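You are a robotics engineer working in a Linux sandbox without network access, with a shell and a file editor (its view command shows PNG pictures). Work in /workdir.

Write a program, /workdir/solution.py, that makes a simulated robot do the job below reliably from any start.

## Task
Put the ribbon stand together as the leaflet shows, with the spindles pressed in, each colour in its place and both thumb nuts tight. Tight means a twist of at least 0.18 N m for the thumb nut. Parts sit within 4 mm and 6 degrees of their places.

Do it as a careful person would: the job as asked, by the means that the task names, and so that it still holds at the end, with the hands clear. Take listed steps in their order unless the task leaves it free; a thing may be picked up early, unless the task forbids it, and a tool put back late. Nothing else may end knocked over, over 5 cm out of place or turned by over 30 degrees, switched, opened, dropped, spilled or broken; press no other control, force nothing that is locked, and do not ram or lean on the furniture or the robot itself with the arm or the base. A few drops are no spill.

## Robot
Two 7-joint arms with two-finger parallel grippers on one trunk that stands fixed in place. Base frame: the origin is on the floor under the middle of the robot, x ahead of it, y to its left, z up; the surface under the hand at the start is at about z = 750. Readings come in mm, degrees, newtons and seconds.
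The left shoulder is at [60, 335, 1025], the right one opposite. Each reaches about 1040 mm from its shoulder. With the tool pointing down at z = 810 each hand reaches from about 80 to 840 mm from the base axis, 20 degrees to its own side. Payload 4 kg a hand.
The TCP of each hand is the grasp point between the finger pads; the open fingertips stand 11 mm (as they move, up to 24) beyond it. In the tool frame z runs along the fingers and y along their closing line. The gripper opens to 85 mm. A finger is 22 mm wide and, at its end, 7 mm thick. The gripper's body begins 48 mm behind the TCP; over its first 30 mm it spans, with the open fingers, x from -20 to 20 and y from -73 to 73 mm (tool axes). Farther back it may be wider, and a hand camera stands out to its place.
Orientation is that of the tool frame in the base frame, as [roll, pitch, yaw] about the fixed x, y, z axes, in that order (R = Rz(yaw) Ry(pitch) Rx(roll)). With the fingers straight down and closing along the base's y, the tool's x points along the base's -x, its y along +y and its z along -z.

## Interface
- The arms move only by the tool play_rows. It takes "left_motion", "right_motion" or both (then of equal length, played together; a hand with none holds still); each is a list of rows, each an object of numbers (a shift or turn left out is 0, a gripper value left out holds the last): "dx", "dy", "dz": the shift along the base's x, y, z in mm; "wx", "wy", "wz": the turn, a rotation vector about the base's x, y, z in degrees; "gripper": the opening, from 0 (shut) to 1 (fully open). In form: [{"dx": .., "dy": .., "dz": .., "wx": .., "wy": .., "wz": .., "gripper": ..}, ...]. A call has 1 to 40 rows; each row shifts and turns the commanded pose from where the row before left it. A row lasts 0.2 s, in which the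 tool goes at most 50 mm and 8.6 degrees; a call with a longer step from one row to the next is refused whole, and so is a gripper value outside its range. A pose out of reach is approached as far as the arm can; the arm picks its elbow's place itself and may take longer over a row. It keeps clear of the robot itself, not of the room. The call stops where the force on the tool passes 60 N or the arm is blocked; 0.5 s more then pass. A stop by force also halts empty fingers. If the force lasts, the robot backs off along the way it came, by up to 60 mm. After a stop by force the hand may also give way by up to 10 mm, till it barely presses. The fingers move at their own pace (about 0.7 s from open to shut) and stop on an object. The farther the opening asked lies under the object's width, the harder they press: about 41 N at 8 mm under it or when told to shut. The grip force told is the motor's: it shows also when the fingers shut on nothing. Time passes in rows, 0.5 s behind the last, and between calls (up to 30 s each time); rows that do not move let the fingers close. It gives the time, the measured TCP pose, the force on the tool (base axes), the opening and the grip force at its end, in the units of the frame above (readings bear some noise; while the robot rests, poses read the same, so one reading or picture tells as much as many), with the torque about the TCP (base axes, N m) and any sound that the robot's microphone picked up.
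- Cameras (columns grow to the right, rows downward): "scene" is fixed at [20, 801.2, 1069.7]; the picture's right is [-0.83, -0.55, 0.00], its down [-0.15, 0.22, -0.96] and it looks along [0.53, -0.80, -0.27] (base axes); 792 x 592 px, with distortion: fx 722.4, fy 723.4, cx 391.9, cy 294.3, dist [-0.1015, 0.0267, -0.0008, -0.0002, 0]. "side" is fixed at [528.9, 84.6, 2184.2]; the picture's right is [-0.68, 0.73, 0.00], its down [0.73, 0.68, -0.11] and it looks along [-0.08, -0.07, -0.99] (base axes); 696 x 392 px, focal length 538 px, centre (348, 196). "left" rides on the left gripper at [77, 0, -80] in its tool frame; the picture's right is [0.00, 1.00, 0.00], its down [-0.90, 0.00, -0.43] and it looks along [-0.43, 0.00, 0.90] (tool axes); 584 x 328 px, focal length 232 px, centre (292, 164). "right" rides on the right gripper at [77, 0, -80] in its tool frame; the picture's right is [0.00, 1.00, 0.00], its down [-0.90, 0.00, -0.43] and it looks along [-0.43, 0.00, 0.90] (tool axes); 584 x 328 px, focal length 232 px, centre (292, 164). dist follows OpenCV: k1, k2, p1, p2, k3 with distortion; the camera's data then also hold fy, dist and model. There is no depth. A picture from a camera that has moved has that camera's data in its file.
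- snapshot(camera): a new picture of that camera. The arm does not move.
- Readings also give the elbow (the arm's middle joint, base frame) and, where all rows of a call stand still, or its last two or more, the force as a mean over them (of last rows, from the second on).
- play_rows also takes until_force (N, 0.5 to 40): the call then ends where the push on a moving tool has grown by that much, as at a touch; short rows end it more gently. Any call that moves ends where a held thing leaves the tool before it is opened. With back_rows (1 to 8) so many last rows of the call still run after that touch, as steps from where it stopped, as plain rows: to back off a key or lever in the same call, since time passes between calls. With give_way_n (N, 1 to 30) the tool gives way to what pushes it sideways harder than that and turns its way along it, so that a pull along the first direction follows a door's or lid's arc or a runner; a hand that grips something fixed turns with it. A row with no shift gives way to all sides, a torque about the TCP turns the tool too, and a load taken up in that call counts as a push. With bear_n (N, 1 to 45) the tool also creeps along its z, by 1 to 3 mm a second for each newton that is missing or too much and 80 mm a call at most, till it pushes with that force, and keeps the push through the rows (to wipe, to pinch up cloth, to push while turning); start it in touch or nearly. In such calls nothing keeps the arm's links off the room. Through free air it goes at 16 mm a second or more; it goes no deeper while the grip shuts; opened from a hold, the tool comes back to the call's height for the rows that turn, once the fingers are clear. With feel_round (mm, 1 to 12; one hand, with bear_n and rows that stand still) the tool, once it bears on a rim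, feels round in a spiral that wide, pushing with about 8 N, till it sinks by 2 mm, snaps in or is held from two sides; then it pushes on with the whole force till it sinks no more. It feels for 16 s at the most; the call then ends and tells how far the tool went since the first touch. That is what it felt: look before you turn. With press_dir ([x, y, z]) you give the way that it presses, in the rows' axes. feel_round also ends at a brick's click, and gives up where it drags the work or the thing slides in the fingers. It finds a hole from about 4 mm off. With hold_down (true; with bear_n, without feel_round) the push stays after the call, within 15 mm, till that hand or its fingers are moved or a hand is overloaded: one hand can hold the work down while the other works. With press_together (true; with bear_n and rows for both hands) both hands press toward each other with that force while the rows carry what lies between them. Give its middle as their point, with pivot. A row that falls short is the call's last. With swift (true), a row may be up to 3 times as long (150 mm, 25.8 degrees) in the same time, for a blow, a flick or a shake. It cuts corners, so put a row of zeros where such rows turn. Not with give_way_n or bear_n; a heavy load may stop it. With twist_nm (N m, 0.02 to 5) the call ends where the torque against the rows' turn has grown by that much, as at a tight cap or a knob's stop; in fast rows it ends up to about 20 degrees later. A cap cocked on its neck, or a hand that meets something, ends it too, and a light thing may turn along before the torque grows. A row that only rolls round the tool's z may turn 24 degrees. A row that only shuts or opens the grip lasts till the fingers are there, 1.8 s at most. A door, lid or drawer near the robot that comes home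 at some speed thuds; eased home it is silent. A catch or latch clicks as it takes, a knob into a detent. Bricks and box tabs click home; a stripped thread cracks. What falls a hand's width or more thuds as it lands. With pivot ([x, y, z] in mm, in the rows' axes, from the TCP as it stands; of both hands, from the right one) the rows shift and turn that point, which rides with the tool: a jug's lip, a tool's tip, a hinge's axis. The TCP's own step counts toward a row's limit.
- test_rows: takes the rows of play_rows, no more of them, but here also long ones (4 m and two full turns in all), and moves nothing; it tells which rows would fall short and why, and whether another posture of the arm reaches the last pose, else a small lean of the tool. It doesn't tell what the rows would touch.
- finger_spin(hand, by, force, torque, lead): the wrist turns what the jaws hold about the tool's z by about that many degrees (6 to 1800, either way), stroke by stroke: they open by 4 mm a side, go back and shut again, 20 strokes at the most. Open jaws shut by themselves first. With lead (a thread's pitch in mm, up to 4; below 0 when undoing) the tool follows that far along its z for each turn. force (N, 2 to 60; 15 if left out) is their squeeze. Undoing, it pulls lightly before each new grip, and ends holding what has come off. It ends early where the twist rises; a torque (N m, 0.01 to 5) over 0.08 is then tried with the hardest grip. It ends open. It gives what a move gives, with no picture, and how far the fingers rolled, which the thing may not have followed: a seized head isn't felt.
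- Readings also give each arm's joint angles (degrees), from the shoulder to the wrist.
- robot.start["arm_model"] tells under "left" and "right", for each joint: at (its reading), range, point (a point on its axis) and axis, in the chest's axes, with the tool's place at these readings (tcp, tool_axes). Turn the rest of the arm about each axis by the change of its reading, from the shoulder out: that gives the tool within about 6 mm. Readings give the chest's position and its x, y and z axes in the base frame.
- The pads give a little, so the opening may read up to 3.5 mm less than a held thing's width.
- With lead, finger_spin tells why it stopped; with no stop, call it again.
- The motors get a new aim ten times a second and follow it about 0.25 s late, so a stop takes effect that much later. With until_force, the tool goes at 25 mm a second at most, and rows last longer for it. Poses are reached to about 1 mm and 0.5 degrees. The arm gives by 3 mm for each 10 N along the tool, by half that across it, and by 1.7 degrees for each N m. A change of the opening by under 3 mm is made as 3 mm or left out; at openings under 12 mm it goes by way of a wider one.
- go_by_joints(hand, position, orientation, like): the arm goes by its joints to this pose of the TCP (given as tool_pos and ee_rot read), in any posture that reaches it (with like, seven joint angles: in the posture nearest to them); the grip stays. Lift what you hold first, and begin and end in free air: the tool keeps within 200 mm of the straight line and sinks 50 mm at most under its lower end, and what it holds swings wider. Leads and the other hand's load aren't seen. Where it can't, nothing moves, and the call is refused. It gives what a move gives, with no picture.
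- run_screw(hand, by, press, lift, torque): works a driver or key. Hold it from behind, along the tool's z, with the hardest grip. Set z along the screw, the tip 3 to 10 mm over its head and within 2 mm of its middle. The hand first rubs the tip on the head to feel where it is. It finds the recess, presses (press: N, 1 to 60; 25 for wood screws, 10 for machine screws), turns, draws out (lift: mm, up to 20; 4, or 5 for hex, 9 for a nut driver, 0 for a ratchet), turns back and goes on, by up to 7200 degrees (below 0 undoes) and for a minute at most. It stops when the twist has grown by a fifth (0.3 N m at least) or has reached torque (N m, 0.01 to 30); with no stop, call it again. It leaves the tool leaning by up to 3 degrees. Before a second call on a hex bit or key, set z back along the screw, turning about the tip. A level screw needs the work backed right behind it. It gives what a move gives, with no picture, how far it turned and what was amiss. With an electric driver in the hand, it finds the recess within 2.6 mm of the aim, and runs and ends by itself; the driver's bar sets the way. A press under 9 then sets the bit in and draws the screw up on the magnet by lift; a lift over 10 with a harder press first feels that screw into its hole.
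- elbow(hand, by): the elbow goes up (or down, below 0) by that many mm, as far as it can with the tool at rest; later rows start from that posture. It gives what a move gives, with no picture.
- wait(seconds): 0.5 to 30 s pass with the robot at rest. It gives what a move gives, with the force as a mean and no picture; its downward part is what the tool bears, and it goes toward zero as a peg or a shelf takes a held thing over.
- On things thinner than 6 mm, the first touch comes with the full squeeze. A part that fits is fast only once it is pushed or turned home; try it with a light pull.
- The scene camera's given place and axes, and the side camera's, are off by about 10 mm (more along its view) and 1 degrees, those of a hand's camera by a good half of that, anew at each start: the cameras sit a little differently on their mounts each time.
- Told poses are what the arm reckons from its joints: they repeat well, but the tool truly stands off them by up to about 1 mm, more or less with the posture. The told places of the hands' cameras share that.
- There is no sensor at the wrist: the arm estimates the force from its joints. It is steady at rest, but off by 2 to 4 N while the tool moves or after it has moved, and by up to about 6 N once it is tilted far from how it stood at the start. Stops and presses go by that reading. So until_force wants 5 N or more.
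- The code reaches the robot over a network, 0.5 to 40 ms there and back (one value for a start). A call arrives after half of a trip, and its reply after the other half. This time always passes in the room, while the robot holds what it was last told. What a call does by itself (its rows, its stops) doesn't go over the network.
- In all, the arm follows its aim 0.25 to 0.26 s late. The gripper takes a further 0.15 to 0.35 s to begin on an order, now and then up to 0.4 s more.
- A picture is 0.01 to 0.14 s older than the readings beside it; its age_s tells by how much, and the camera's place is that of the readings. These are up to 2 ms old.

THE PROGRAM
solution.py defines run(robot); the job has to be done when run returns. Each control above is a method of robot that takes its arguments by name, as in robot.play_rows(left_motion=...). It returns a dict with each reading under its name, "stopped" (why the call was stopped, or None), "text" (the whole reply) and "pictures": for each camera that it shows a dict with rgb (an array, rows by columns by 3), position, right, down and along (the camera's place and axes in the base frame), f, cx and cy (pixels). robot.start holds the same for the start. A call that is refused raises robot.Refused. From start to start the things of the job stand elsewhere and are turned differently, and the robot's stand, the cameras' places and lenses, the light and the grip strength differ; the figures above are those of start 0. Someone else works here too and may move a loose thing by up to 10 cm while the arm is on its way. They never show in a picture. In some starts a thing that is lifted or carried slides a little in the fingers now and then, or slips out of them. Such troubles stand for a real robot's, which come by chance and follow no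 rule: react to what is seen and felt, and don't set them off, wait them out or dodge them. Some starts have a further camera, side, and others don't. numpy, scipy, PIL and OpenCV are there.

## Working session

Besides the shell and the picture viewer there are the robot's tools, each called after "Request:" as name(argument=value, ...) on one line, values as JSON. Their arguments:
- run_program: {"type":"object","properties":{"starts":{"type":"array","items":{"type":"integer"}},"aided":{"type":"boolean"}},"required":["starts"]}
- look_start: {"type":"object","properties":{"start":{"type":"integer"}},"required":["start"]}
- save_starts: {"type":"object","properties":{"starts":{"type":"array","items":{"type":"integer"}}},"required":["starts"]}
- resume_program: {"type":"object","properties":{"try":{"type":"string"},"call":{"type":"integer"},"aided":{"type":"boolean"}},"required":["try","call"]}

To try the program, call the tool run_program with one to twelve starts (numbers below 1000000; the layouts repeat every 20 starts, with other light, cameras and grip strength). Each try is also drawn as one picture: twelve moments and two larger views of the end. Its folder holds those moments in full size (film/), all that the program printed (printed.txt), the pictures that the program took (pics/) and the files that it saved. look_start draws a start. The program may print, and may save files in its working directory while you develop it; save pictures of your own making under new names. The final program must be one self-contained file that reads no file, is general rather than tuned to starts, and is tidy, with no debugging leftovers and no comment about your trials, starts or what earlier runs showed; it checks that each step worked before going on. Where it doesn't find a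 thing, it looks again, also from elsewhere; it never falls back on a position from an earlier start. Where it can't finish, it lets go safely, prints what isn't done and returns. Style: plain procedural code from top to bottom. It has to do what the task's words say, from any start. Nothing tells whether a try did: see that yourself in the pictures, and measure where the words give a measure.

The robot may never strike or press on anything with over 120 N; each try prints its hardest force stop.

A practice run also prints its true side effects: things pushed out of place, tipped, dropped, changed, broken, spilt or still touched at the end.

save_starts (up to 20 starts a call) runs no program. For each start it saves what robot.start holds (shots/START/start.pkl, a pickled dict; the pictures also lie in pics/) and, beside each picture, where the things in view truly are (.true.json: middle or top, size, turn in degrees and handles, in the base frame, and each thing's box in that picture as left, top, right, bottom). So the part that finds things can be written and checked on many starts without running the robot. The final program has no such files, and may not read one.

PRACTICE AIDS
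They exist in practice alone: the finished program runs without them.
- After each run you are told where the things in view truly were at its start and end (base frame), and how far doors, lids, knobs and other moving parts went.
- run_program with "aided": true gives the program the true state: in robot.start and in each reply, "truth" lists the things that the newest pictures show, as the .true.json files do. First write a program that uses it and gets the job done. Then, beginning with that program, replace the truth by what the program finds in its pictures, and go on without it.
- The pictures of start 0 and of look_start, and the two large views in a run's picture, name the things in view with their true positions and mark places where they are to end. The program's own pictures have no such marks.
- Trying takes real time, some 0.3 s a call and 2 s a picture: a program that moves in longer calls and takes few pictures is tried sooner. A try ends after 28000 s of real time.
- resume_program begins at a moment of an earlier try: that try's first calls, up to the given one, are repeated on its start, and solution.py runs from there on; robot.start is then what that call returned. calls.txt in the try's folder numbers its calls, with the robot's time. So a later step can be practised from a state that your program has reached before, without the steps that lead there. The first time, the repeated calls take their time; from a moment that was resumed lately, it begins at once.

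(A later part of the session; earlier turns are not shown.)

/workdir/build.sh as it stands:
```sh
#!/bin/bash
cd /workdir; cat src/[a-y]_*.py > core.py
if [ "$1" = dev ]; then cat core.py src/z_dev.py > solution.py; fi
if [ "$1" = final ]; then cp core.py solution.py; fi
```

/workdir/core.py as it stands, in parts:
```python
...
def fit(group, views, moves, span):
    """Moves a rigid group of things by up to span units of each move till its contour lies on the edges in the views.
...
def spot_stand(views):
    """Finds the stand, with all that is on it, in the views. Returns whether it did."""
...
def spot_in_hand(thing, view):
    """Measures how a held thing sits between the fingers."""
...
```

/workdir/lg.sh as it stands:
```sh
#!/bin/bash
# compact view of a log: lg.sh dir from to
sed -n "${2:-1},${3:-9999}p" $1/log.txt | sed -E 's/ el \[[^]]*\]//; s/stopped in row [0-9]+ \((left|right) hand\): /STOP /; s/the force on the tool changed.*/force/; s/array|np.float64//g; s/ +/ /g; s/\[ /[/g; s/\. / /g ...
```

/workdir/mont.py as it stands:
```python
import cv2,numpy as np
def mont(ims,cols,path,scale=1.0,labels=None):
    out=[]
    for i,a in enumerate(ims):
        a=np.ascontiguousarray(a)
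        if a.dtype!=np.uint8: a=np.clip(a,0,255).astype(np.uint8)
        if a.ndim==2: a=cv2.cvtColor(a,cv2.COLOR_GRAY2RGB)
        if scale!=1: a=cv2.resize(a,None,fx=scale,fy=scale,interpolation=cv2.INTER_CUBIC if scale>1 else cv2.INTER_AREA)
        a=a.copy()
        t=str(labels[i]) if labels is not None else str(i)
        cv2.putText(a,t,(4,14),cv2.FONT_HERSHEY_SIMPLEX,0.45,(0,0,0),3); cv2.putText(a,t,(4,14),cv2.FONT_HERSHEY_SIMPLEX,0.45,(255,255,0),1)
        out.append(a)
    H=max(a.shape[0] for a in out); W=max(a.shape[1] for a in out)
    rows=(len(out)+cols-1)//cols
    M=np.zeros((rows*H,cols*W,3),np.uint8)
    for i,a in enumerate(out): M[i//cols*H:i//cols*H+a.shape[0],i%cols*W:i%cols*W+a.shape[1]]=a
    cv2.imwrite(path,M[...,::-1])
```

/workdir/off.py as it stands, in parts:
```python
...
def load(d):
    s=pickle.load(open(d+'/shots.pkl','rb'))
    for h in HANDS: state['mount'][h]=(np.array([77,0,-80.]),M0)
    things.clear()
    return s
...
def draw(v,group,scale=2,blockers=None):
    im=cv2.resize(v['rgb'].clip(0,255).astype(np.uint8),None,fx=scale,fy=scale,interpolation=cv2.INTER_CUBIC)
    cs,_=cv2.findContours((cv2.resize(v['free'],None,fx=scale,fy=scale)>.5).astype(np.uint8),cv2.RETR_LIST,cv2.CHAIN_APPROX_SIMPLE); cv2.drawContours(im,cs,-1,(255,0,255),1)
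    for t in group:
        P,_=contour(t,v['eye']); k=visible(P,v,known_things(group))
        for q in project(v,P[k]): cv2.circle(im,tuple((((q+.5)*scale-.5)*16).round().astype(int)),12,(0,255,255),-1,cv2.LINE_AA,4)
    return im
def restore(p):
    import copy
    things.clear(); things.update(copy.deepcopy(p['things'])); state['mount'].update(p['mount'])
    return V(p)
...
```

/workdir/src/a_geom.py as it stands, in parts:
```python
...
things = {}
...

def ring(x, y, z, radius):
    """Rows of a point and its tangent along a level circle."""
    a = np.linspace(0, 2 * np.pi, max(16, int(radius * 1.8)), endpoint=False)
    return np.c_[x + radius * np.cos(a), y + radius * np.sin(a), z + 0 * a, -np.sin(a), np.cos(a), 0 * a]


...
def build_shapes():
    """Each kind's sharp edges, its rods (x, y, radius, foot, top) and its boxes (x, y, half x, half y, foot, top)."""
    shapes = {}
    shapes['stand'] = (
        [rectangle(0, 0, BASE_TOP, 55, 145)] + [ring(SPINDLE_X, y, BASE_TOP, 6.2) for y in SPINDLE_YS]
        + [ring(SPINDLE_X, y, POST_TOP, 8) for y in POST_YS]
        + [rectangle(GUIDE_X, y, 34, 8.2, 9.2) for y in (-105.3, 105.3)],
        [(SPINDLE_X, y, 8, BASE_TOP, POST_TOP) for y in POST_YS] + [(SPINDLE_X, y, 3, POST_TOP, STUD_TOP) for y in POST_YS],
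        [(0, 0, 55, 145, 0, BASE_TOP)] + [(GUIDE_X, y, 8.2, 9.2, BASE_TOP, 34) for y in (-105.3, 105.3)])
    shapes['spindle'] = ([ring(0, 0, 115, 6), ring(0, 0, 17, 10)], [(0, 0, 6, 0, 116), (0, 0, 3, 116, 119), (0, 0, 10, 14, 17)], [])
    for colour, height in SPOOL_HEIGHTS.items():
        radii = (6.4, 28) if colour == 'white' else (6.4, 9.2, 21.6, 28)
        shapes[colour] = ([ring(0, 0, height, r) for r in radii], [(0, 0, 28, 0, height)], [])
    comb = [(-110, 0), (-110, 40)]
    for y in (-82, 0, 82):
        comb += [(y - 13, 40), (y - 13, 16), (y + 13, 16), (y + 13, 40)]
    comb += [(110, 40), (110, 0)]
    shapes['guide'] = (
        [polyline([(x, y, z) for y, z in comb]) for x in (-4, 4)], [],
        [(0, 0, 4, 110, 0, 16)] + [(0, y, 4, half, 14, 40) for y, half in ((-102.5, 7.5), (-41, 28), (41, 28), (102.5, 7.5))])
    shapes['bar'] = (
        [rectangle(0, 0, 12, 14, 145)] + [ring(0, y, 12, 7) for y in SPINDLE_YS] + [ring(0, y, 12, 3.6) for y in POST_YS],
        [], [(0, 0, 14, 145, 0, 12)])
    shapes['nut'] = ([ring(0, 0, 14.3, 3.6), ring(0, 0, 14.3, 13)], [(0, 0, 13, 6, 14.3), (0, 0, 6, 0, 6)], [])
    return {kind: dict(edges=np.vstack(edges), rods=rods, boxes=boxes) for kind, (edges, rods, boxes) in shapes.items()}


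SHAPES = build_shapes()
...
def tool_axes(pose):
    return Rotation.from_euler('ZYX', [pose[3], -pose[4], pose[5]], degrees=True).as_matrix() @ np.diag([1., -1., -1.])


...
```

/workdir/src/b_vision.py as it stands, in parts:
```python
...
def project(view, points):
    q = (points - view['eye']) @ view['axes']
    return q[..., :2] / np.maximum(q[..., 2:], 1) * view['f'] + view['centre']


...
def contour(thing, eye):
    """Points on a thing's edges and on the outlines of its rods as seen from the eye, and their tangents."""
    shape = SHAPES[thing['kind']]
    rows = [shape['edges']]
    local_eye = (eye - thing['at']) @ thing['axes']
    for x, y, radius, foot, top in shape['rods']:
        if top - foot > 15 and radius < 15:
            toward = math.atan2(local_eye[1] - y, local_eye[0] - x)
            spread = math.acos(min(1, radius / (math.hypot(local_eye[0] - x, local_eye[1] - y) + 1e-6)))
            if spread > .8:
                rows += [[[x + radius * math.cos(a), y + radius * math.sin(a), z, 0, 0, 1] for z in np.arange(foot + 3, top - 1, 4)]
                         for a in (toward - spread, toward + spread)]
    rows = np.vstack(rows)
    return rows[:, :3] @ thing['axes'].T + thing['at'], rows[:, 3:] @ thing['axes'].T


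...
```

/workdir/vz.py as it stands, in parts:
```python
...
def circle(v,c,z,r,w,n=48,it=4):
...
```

View /workdir/v/m1.png

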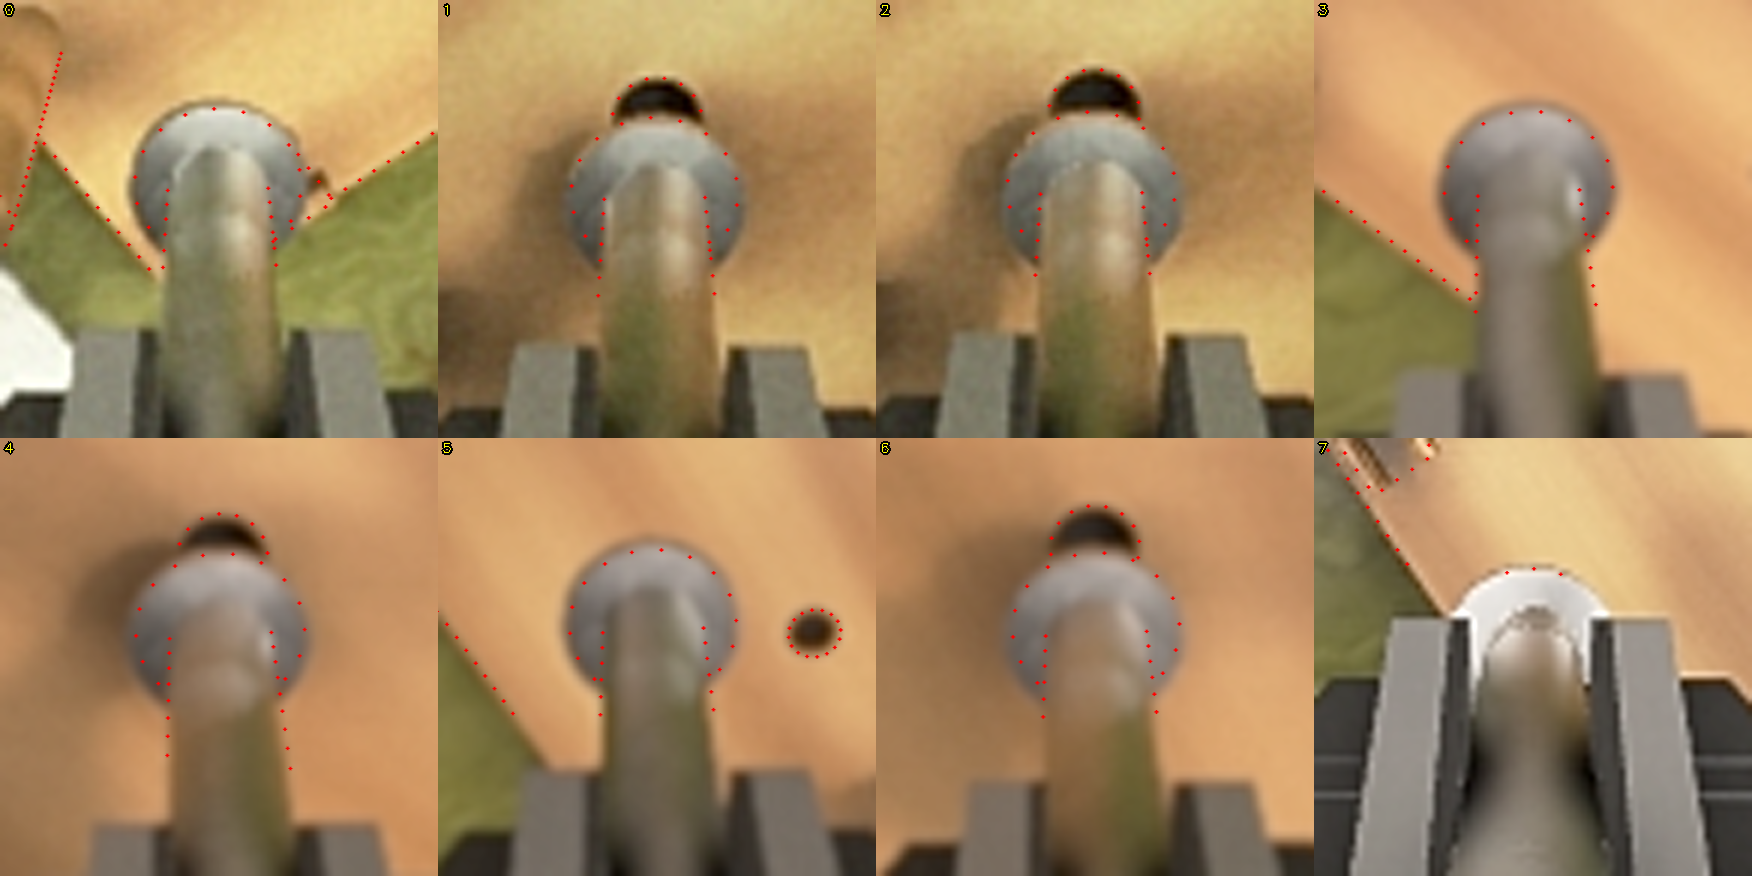

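View /workdir/v/m.png

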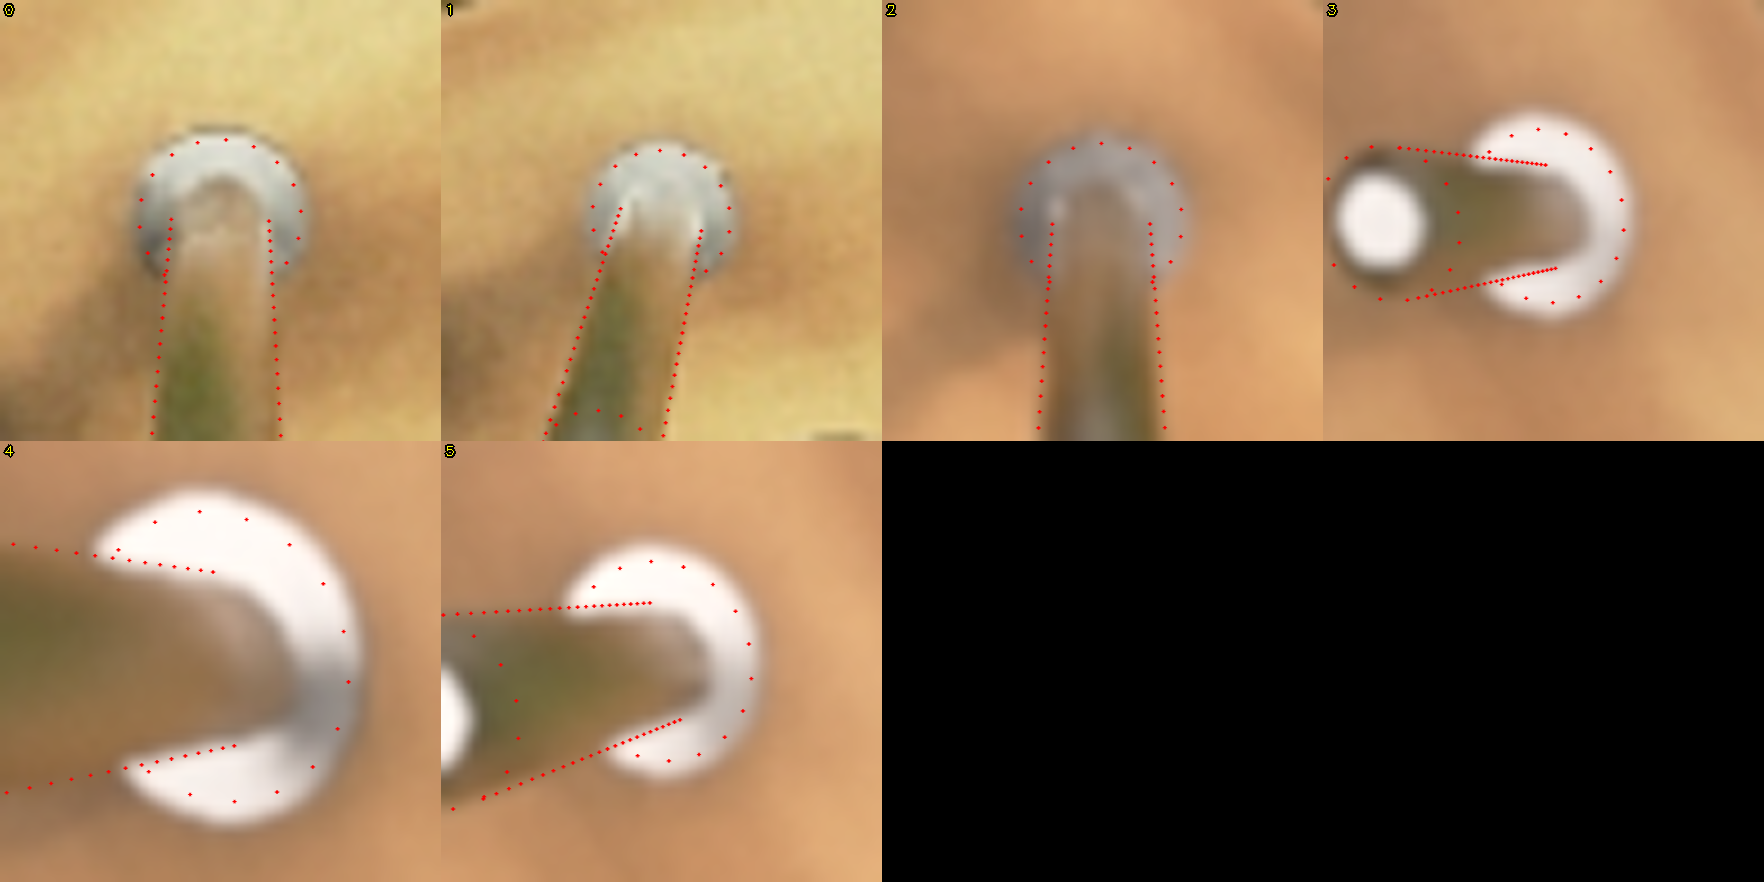

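```bash
cd /workdir && cat > t22.py <<'E'
from off import *
import copy
S={d:load(d) for d in ('runs/012_start40','runs/012_start41','runs/012_start51')}
cases=[]
for d,s in S.items():
    for i,p in enumerate(s):
        if p['tag']=='line_up':
            v=restore(p); t=[t for t in things.values() if t['state']=='held'][0]
            if not t['failures']: cases.append((d,i))
def tr(p,t):
    c=t['at']+t['axes'][:,2]*59.5
    x=min([x for x in p['truth'] if 'spindle' in x['name']],key=lambda x:np.linalg.norm(c-x['centre']))
    return c-x['centre'],x
print(cases)
for rc,zc,rr in [(10,17,6),(11,17,6),(11,15.5,6),(11,14,6),(11.5,15.5,6),(12,15.5,6),(11,15.5,5.5),(11,15.5,5)]:
    SHAPES['spindle']=dict(edges=np.vstack([ring(0,0,115,rr),ring(0,0,zc,rc)]),rods=[(0,0,rr,0,116),(0,0,3,116,119),(0,0,rc,zc-.5,zc)],boxes=[])
    out=[]
    for d,i in cases:
        p=S[d][i]; v=restore(p); t=[t for t in things.values() if t['state']=='held'][0]
        tool=tool_axes(v['pose']); arm=t['at']-v['pose'][:3]-tool[:,2]*12
        mv=[np.r_[np.cross(tool[:,1],arm),tool[:,1]]/70,np.r_[tool[:,1],0,0,0]]
        q,n=fit([t],[v],mv,3)
        out.append(q)
    print(rc,zc,rr,np.round(out,2),np.mean(out).round(3))
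for d,i in cases:
    p=S[d][i]; v=restore(p); t=[t for t in things.values() if t['state']=='held'][0]
    print(d,i,v['pose'],p['opening'],tr(p,t))
E
python3 t22.py
```

```text
[('runs/012_start40', 10), ('runs/012_start40', 11), ('runs/012_start40', 17), ('runs/012_start40', 18), ('runs/012_start41', 16), ('runs/012_start41', 17), ('runs/012_start41', 21), ('runs/012_start41', 22), ('runs/012_start41', 26), ('runs/012_start41', 27), ('runs/012_start51', 10), ('runs/012_start51', 11)]
10 17 6 [0.48 0.52 0.52 0.53 0.47 0.4  0.48 0.4  0.41 0.34 0.   0.  ] 0.379
11 17 6 [0.65 0.62 0.57 0.59 0.59 0.56 0.57 0.5  0.55 0.4  0.   0.  ] 0.467
11 15.5 6 [0.66 0.62 0.56 0.57 0.59 0.61 0.6  0.54 0.59 0.42 0.   0.  ] 0.479
11 14 6 [0.66 0.63 0.58 0.59 0.64 0.62 0.6  0.56 0.58 0.45 0.   0.  ] 0.493
11.5 15.5 6 [0.61 0.58 0.55 0.55 0.51 0.52 0.56 0.43 0.51 0.32 0.   0.  ] 0.429
12 15.5 6 [0.57 0.48 0.48 0.52 0.43 0.45 0.45 0.36 0.38 0.28 0.   0.  ] 0.367
11 15.5 5.5 [0.66 0.58 0.53 0.52 0.49 0.61 0.53 0.48 0.46 0.33 0.   0.  ] 0.432
11 15.5 5 [0.57 0.5  0.53 0.51 0.45 0.47 0.45 0.4  0.49 0.39 0.   0.  ] 0.396
runs/012_start40 10 [533.9  81.9 990.3 -36.2  -0.1  -0.1] 11.9 (array([1.42, 0.19, 0.3 ]), {'name': 'spindle', 'centre': [532.0, 82.0, 958.0], 'size': [22.0, 22.0, 119.0], 'yaw': -103.0, 'tilt': 0, 'foot_top_z': [899.0, 1018.0]})
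runs/012_start40 11 [532.6  83.2 871.8 -36.2   0.4  -0.1] 11.9 (array([ 1.01, -0.87,  0.63]), {'name': 'spindle', 'centre': [532.0, 84.0, 840.0], 'size': [22.0, 22.0, 119.0], 'yaw': -103.0, 'tilt': 0, 'foot_top_z': [780.0, 900.0]})
runs/012_start40 17 [534.2  56.7 990.  -19.5   0.4  -0.2] 11.9 (array([ 1.13, -0.5 , -0.5 ]), {'name': 'spindle', 'centre': [533.0, 57.0, 959.0], 'size': [22.0, 22.0, 119.0], 'yaw': -89.0, 'tilt': 0, 'foot_top_z': [899.0, 1018.0]})
runs/012_start40 18 [534.2  56.7 990.  -19.5   0.5  -0.2] 11.9 (array([ 1.6 , -0.33, -0.75]), {'name': 'spindle', 'centre': [533.0, 57.0, 959.0], 'size': [22.0, 22.0, 119.0], 'yaw': -89.0, 'tilt': 0, 'foot_top_z': [899.0, 1018.0]})
runs/012_start41 16 [645.8  53.8 990.4 -33.7   0.2  -0.1] 11.5 (array([-3.78,  1.33,  0.3 ]), {'name': 'spindle', 'centre': [650.0, 52.0, 959.0], 'size': [22.0, 22.0, 119.0], 'yaw': -92.0, 'tilt': 0, 'foot_top_z': [900.0, 1019.0]})
runs/012_start41 17 [641.8  56.  872.3 -33.7  -0.3   0.1] 11.5 (array([-0.47, -1.8 ,  1.23]), {'name': 'spindle', 'centre': [646.0, 55.0, 841.0], 'size': [22.0, 22.0, 119.0], 'yaw': -92.0, 'tilt': 0, 'foot_top_z': [781.0, 901.0]})
runs/012_start41 21 [566.4  28.9 990.4 -15.3   0.1   0.2] 12.0 (array([ 0.3 , -0.74, -0.2 ]), {'name': 'spindle', 'centre': [566.0, 30.0, 959.0], 'size': [22.0, 22.0, 119.0], 'yaw': -90.0, 'tilt': 0, 'foot_top_z': [899.0, 1018.0]})
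runs/012_start41 22 [566.2  30.1 871.5 -15.2  -0.1   0.3] 12.0 (array([ 0.07, -0.88,  2.09]), {'name': 'spindle', 'centre': [566.0, 31.0, 840.0], 'size': [22.0, 22.0, 119.0], 'yaw': -90.0, 'tilt': 0, 'foot_top_z': [781.0, 900.0]})
runs/012_start41 26 [487.8   7.1 988.4 -13.2   0.1  -0.4] 11.5 (array([ 0.19, -0.98, -0.  ]), {'name': 'spindle', 'centre': [487.0, 8.0, 957.0], 'size': [22.0, 22.0, 119.0], 'yaw': -93.0, 'tilt': 0, 'foot_top_z': [897.0, 1017.0]})
runs/012_start41 27 [486.9   8.  871.5 -13.2  -0.2  -0. ] 11.5 (array([ 1.28, -1.23,  2.22]), {'name': 'spindle', 'centre': [486.0, 9.0, 840.0], 'size': [22.0, 22.0, 119.0], 'yaw': -93.0, 'tilt': 0, 'foot_top_z': [780.0, 899.0]})
runs/012_start51 10 [742.   45.1 989.  -32.   24.    0.2] 11.5 (array([ 1.21, -0.19, -0.19]), {'name': 'spindle', 'centre': [745.0, 43.0, 959.0], 'size': [22.0, 22.0, 119.0], 'yaw': -43.0, 'tilt': 0, 'foot_top_z': [899.0, 1018.0]})
runs/012_start51 11 [741.9  45.  989.  -31.5  24.    0.2] 11.5 (array([ 1.13, -0.25, -0.19]), {'name': 'spindle', 'centre': [745.0, 43.0, 959.0], 'size': [22.0, 22.0, 119.0], 'yaw': -43.0, 'tilt': 0, 'foot_top_z': [899.0, 1018.0]})
```

```bash
cd /workdir && python3 - <<'E'
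import re
p='src/a_geom.py'; s=open(p).read()
s=s.replace("shapes['spindle'] = ([ring(0, 0, 115, 6), ring(0, 0, 17, 10)], [(0, 0, 6, 0, 116), (0, 0, 3, 116, 119), (0, 0, 10, 14, 17)], [])",
"shapes['spindle'] = ([ring(0, 0, 115, 6)], [(0, 0, 6, 0, 116), (0, 0, 3, 116, 119), (0, 0, 11, 14, 17)], [])")
s=s.replace("def ring(x, y, z, radius):","def ring(x, y, z, radius, spacing=3.5):").replace("max(16, int(radius * 1.8))","max(16, int(2 * np.pi * radius / spacing))")
open(p,'w').write(s)
p='src/b_vision.py'; s=open(p).read()
s=s.replace("""        if top - foot > 15 and radius < 15:
""","""        if top - foot < 5 < radius:
            rim = ring(x, y, top, radius, 1.7)
            rim[(rim[:, :2] - (x, y)) @ (local_eye[:2] - (x, y)) > radius ** 2, 2] = foot
            rows.append(rim)
        elif top - foot > 15 > radius:
""")
open(p,'w').write(s)
E
./build.sh; cat > t23.py <<'E'
from off import *
ims=[]
for d,idx in (('runs/012_start40',(11,)),('runs/012_start41',(17,22)),('runs/012_start51',(10,))):
    s=load(d)
    for i in idx:
        v=restore(s[i]); t=[t for t in things.values() if t['state']=='held'][0]
        spot_in_hand(t,v); spot_stand([v])
        im=draw(v,[t],4)
        for z in (115,119):
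            for q in project(v,ring(0,0,z,6 if z==115 else 3)[:,:3]@t['axes'].T+t['at']): cv2.circle(im,tuple((((q+.5)*4-.5)).round().astype(int)),2,(255,0,0),-1)
        ims.append(im[450:,850:1490])
mont(ims,4,'v/m.png')
E
python3 t23.py; cat t15.py
```

```text
from off import *
import tr,sys
def parts():
    seats=[('spindle %d'%(i+1),'spindle',(SPINDLE_X,y,SPINDLE_FOOT)) for i,y in enumerate(SPINDLE_YS)]
    for level in range(4):
        for stack,y in zip(STACKS,SPINDLE_YS):
            if level<len(stack): seats.append((stack[level],stack[level],(SPINDLE_X,y,COLLAR_TOP+sum(SPOOL_HEIGHTS[c] for c in stack[:level]))))
    return seats+[('guide','guide',(GUIDE_X,0,BASE_TOP)),('bar','bar',(SPINDLE_X,0,POST_TOP))]+[('nut %d'%(i+1),'nut',(SPINDLE_X,y,133)) for i,y in enumerate(POST_YS)]
for i in map(int,sys.argv[1:]):
    T=tr.things(i); things.clear()
    def get(n): return [t for t in T if n in t['name']]
    def mk(kind,t,z,turn=0): return dict(kind=kind,at=np.r_[t['centre'][:2],z].astype(float),axes=about_z(t['yaw']+90 if kind in('stand','bar','guide') else 0),state='loose',failures=[])
    things['stand']=mk('stand',get('base')[0],750)
    sp=sorted(get('spindle'),key=lambda t:t['centre'][1]); s0=np.array(sp[0]['centre'],float)
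    d=np.array(sp[-1]['centre'])-s0; R=about_z(heading(d)-90)
    for name,kind,seat in parts():
        if kind=='spindle': t=mk(kind,sp[int(name[-1])-1],754)
        elif kind=='nut': t=mk(kind,dict(centre=s0+R@[(5,-55,0),(-35,-90,0)][int(name[-1])-1]),754)
        else: t=mk(kind,get({'bar':'top bar'}.get(kind,kind))[0],750 if kind=='bar' else 754)
        t['seat']=np.array(seat); things[name]=t
    out=[]; t0=time.time()
    for name,kind,seat in parts():
        p=choose_grip(things[name])
        out.append(f"{name[:3]}:"+('NONE' if p is None else f"{p['hand'][0]}{p['lean']}/{p['take'][3]:.0f}/{p['leave'][3]:.0f}"+(f"d{p['drop']:.0f}" if p['drop']>1 else '')+f"c{p['cost']:.0f}"))
        things[name].update(seated(things[name]),state='placed')
        if kind=='nut':
            c=choose_strokes(things[name]); out.append('T:'+('NONE' if c is None else f'{c[1][0]}{c[0]}/{c[2]-c[3]:.0f}'))
    print(i,things['stand']['at'][:2],f"{heading(things['stand']['axes'][:,0]):.0f} {time.time()-t0:.0f}s",' '.join(out),flush=True)
```

View /workdir/v/m.png

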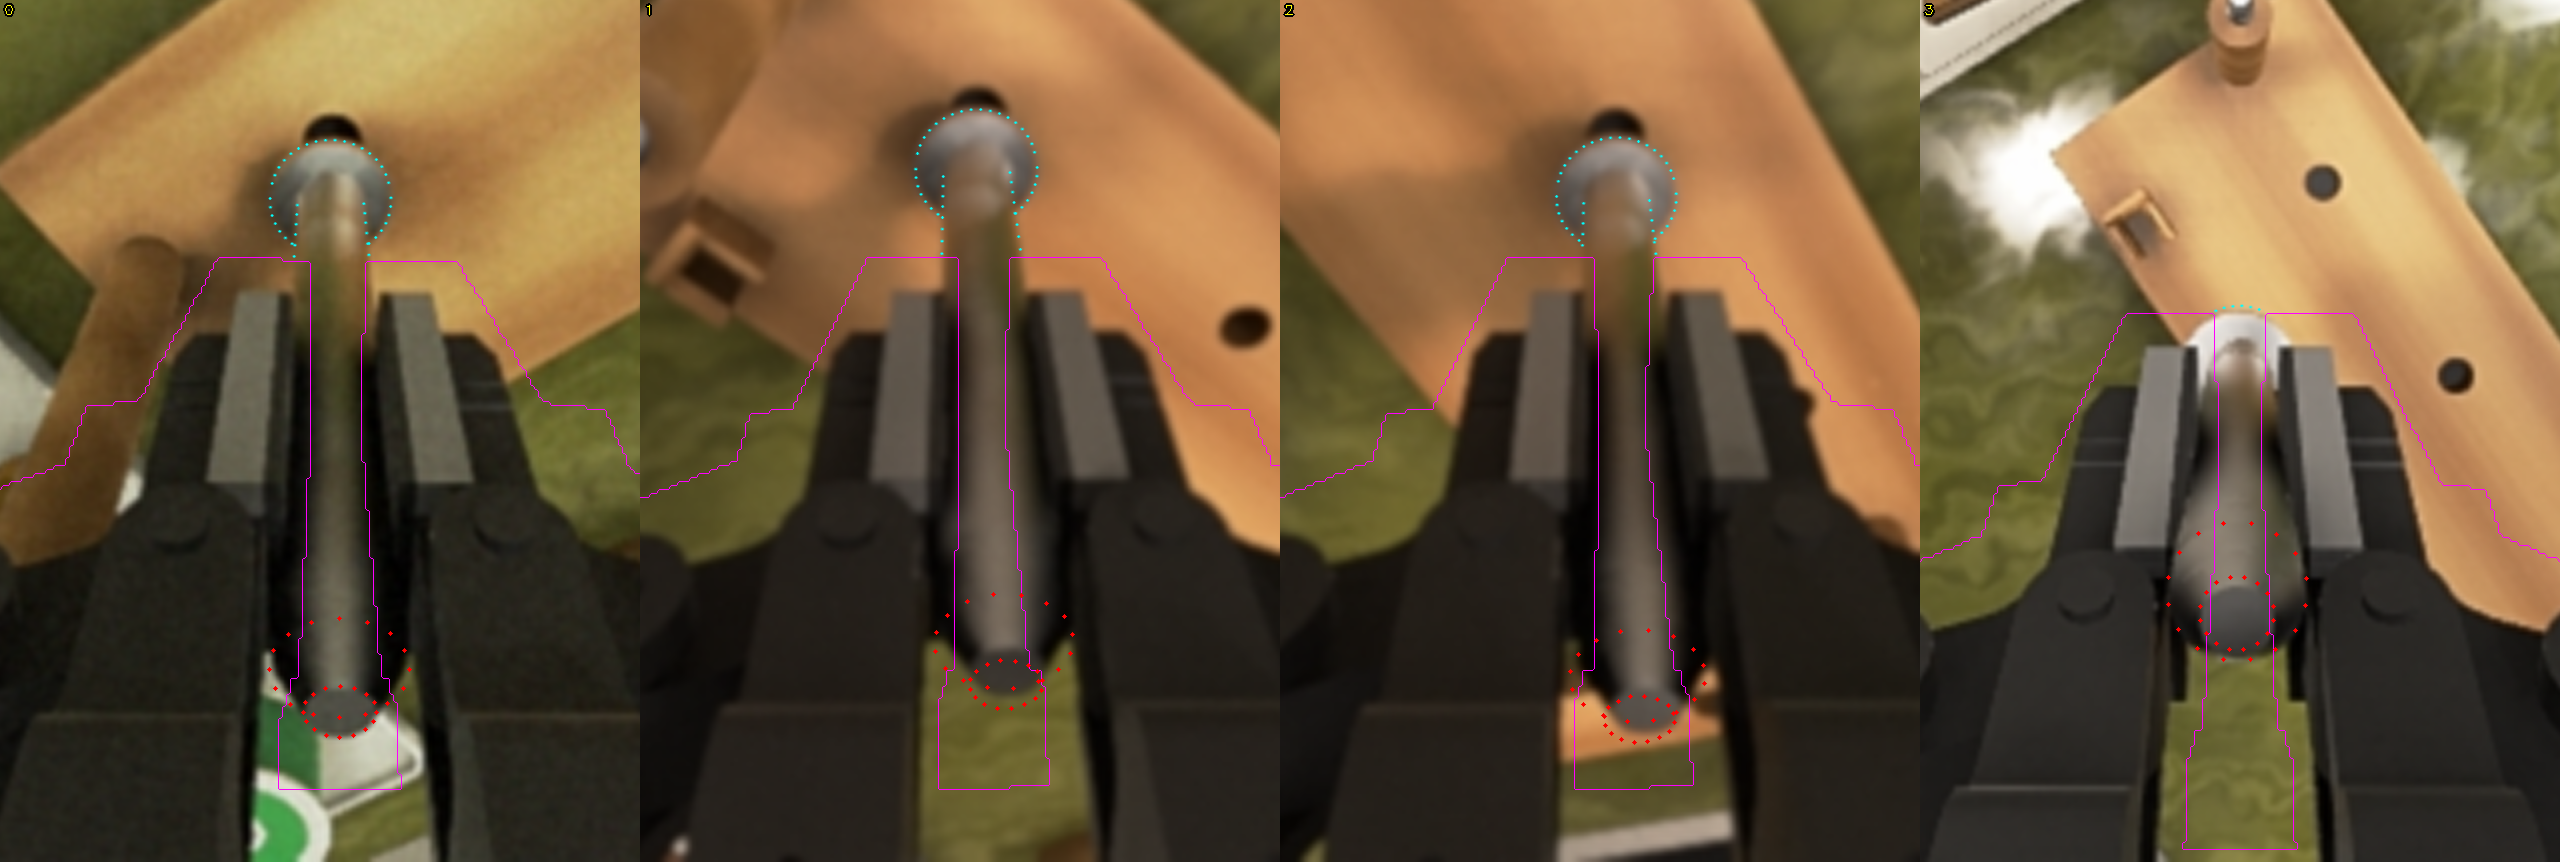

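```bash
cd /workdir && grep -n "TAKE spindle 1 held" runs/012_start41/log.txt | head -2; W=170 ./lg.sh runs/012_start41 45 110
```

```text
51:   75.2 TAKE spindle 1 held
 68.4 look 15 l take
 68.4 spot spindle 1 True [526.6 400.6 754 ] q0.54 q0.54 n78 vs truth [-3.4 0.6 0.5] tilt 0
 69.4 move l [526.6 400.6 905 -32.2 0 0 ] err [0.2 -0.3 -0.1 -0.2 -0.2 0.1] F [1.2, -1.6, 2.4] o 28.3 
 72.5 move l [526.6 400.6 845.2 -32.2 0 0 ] err [-0.4 0.2 -0.8 0.1 -0 -0.2] F [1.0, -0.9, 1.2] o 28.3 8 
 73.8 fingers l 0 -> 11.5 Tz 0.05 
 75.2 move l [526.6 400.6 867.2 -32.2 0 0 ] err [0.1 0.3 -0.4 0.1 -0 -0.1] F [-0.4, 0.6, 1.4] o 11.5 
 75.2 TAKE spindle 1 held
 76.9 move l [526.7 400.7 989.9 -32.2 0 -0 ] err [-0.5 -0 0.2 0.1 -0 -0.1] F [-2.6, -1.6, -0.1] o 11.5 
 80.4 move l [645.5 53.5 989.6 -33.7 -0 -0.1] err [0.3 0.3 0.8 -0 0.2 0 ] F [0.7, 0.6, 1.3] o 11.5 
 80.4 look 16 l line_up
 80.4 inhand spindle 1 True shift [4.8 0.2 -1.1] tilt 0.7 q0.53 n32 vs truth [-0.3 -1.2 1.4] tilt 0
 80.4 stand True [561.5 47.4 750.4] -73.83 q0.75 n302 vs truth [-0.5 -0.6 0.9] tilt 0
 82.9 move l [641.7 55.8 872.5 -33.7 -0.5 -0.1] err [0.1 0.2 -0.2 -0 0.2 0.2] F [2.0, 0.9, -0.4] o 11.5 
 82.9 look 17 l line_up
 82.9 inhand spindle 1 True shift [1.1 -0 0.1] tilt 0.8 q0.48 n33 vs truth [-0 -2.1 1.1] tilt 0
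 82.9 stand True [561.3 47.1 750.2] -73.86 q0.70 n239 vs truth [-0.7 -0.9 0.7] tilt 0
 84.4 move l [641.2 55.6 864.4 -33.7 -1 -0.1] err [0.1 0 -0.7 -0 0 -0 ] F [0.6, -0.6, 2.9] o 11.5 
 85.7 move l [641.2 55.6 846.4 -33.7 -1 -0.1] err [0.4 -0.4 15.3 -0 0 -0 ] F [-1.1, -0.2, 1.8] o 11.5 7 STOP force
 86.6 move l [641.6 55.2 864.7 -33.7 -1 -0.1] err [0 0.3 -0.1 0 0.1 0 ] F [-1.0, -1.2, -1.4] o 11.5 
 88.2 move l [641.2 55.6 857.7 -33.7 -1 -0.1] err [-0.2 0.2 3.7 -0 0.2 -0 ] F [-0.2, -1.0, 1.4] o 11.5 7 STOP force
 105.7 bear l 20 {'feel_round': 4} True [641.9 54.3 846.3 -33.6 0.3 0.6] the left tool went since the first touch: [0.4, -1.1, -15.2] heard: snap STOP it sank and bears a
 106.9 fingers l 20 -> 20.8 Tz 0.04 
 108.6 move l [641.9 54.3 929 -33.6 0.3 0.6] err [0.6 -0.4 -0.3 0 0 0 ] F [0.2, -0.8, 1.7] o 20.8 
 108.6 PLACE spindle 1 placed True
 110.2 move l [649.4 46.4 944 -33.6 0.3 0 ] err [-0.2 -0.1 -0.7 -0.1 0 0.3] F [2.2, -0.1, 0.8] o 85.2 
 110.2 look 18 l look_round
 110.2 stand True [561.6 47.2 750.6] -73.88 q0.70 n360 vs truth [-0.4 -0.8 1.1] tilt 0
 110.2 SEATED spindle 1 True q0.64 n79 vs truth [-0.6 -1.3 0.1] tilt 0
 110.2 PLAN spindle 2 {'hand': 'left', 'offset': 0, 'lean': 0, 'take': ([529.4, 344.2, 845.2, -14.9, 0 , 0 ]), 'leave': ([566.6, 29.9, 848.9, -15.1, 0 , 0 ]), 'drop': (0.
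 113.2 move l [522.5 343 934 -14.9 0 0 ] err [0.1 0.1 0.2 0.1 0.1 0.1] F [1.7, 0.2, 0.6] o 48.4 
 113.2 look 19 l take
 113.2 spot spindle 2 True [530.6 343.4 754 ] q0.55 q0.55 n78 vs truth [0.6 -1.6 0.5] tilt 0
 114.6 move l [530.6 343.4 911 -14.9 0 0 ] err [0.2 -0.5 -0.4 0.1 0.1 0.1] F [0.7, -0.2, 1.0] o 28.3 
 114.6 look 20 l take
 114.6 spot spindle 2 True [530.9 343.2 754 ] q0.59 q0.59 n78 vs truth [0.9 -1.8 0.5] tilt 0
 115.5 move l [530.9 343.2 905 -14.9 0 0 ] err [-0.1 -0.2 -0.1 0.1 0.1 0.1] F [1.6, -0.2, 1.5] o 28.3 
 118.6 move l [530.9 343.2 845.2 -14.9 0 0 ] err [0.2 -0.1 -0.3 0.1 0.1 0.1] F [0.6, -1.3, 1.6] o 28.3 8 
 119.8 fingers l 0 -> 12.0 Tz 0.13 
 121.1 move l [530.9 343.2 867.2 -14.9 0 0 ] err [-0.2 0.2 -0.3 0.1 -0.3 -0.2] F [0.6, 0.0, 0.4] o 12.0 
 121.1 TAKE spindle 2 held
 122.8 move l [530.8 343.3 990.3 -14.8 -0.1 -0.1] err [-0.1 0.2 -0.1 0 -0.2 -0.1] F [-0.8, 0.0, 0.9] o 12.0 
 125.3 move l [566.7 29.6 990.7 -15.1 0.1 0.2] err [-0.3 -0.7 -0.3 -0.2 0 0 ] F [1.5, 1.9, 0.2] o 12.0 
 125.3 look 21 l line_up
 125.3 inhand spindle 2 True shift [0.6 0.4 -2.2] tilt 0.4 q0.50 n29 vs truth [0.4 -1.2 2 ] tilt 0
 125.3 stand True [561.1 47.2 750.7] -73.81 q0.74 n254 vs truth [-0.9 -0.8 1.2] tilt 0
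 127.8 move l [566.3 29.9 872.1 -15.1 -0.3 0.2] err [-0.1 0.2 -0.6 -0.1 0.2 0.1] F [0.7, -2.7, 1.2] o 12.0 
 127.8 look 22 l line_up
 127.8 inhand spindle 2 True shift [1 -0.1 0.1] tilt 0.2 q0.46 n29 vs truth [1.2 -1.1 1.9] tilt 0
 127.8 stand True [561.3 47.1 749.9] -73.77 q0.68 n207 vs truth [-0.7 -0.9 0.4] tilt 0
 129.3 move l [565.4 30 863.4 -15.1 -0.2 0.2] err [0.4 1.3 0.3 -0.2 0.1 0.1] F [-0.3, -1.0, 1.7] o 12.0 
 130.4 move l [565.4 30 845.4 -15.1 -0.2 0.2] err [0.8 -0 16.5 -0.2 0.1 0.1] F [1.5, -0.4, 2.2] o 12.0 7 STOP force
 131.3 move l [566.2 30 864.9 -15.3 -0.1 0.3] err [0.1 0.2 0 0 0 0 ] F [1.1, 0.8, -2.1] o 12.0 
 132.9 move l [565.4 30 857.9 -15.1 -0.2 0.2] err [0.2 0.3 4.1 0.4 -0.2 -0.3] F [0.9, -0.5, 0.5] o 12.0 7 STOP force
 140.4 bear l 20 {'feel_round': 4} True [568.5 30.3 847.3 -14.7 0.4 -1.2] the left tool went since the first touch: [2.8, 0.2, -14.5] heard: snap STOP it sank and bears a
 141.5 fingers l 20 -> 19.6 Tz 0.15 
 143.2 move l [568.5 30.3 929 -14.7 0.4 -1.2] err [2.2 0.8 -0.5 -0.1 0 -0.7] F [-0.4, 1.0, -0.9] o 19.6 
 143.2 PLACE spindle 2 placed True
 144.8 move l [572.3 25.5 944 -14.7 0.4 0 ] err [1 0.6 0.1 0 -0.1 -0.2] F [1.0, -0.6, 1.3] o 85.2 
 144.8 look 23 l look_round
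 144.8 stand True [561.3 47.2 750.3] -73.77 q0.72 n422 vs truth [-0.7 -0.8 0.8] tilt 0
 144.8 SEATED spindle 2 True q0.61 n79 vs truth [-0.7 -1.1 -0.2] tilt 0
 144.8 PLAN spindle 3 {'hand': 'left', 'offset': 0, 'lean': 0, 'take': ([528.2, 455.2, 845.2, -9.6, 0 , 0 ]), 'leave': ([487.6, 7 , 848.5, -13.5, 0 , 0 ]), 'drop': (0.0),
 148.2 move l [521.5 453.4 934 -9.6 0 0 ] err [1.5 0.8 0.1 0.2 0.2 -0.4] F [2.0, -0.5, 0.7] o 48.4 
 148.2 look 24 l take
 148.2 spot spindle 3 True [531 453.7 754 ] q0.55 q0.55 n78 vs truth [1 -1.3 0.5] tilt 0
 149.5 move l [531 453.7 911 -9.6 0 0 ] err [0.6 0.6 -0.1 0.2 -0.2 -0 ] F [1.3, 0.7, -1.1] o 28.3 
```

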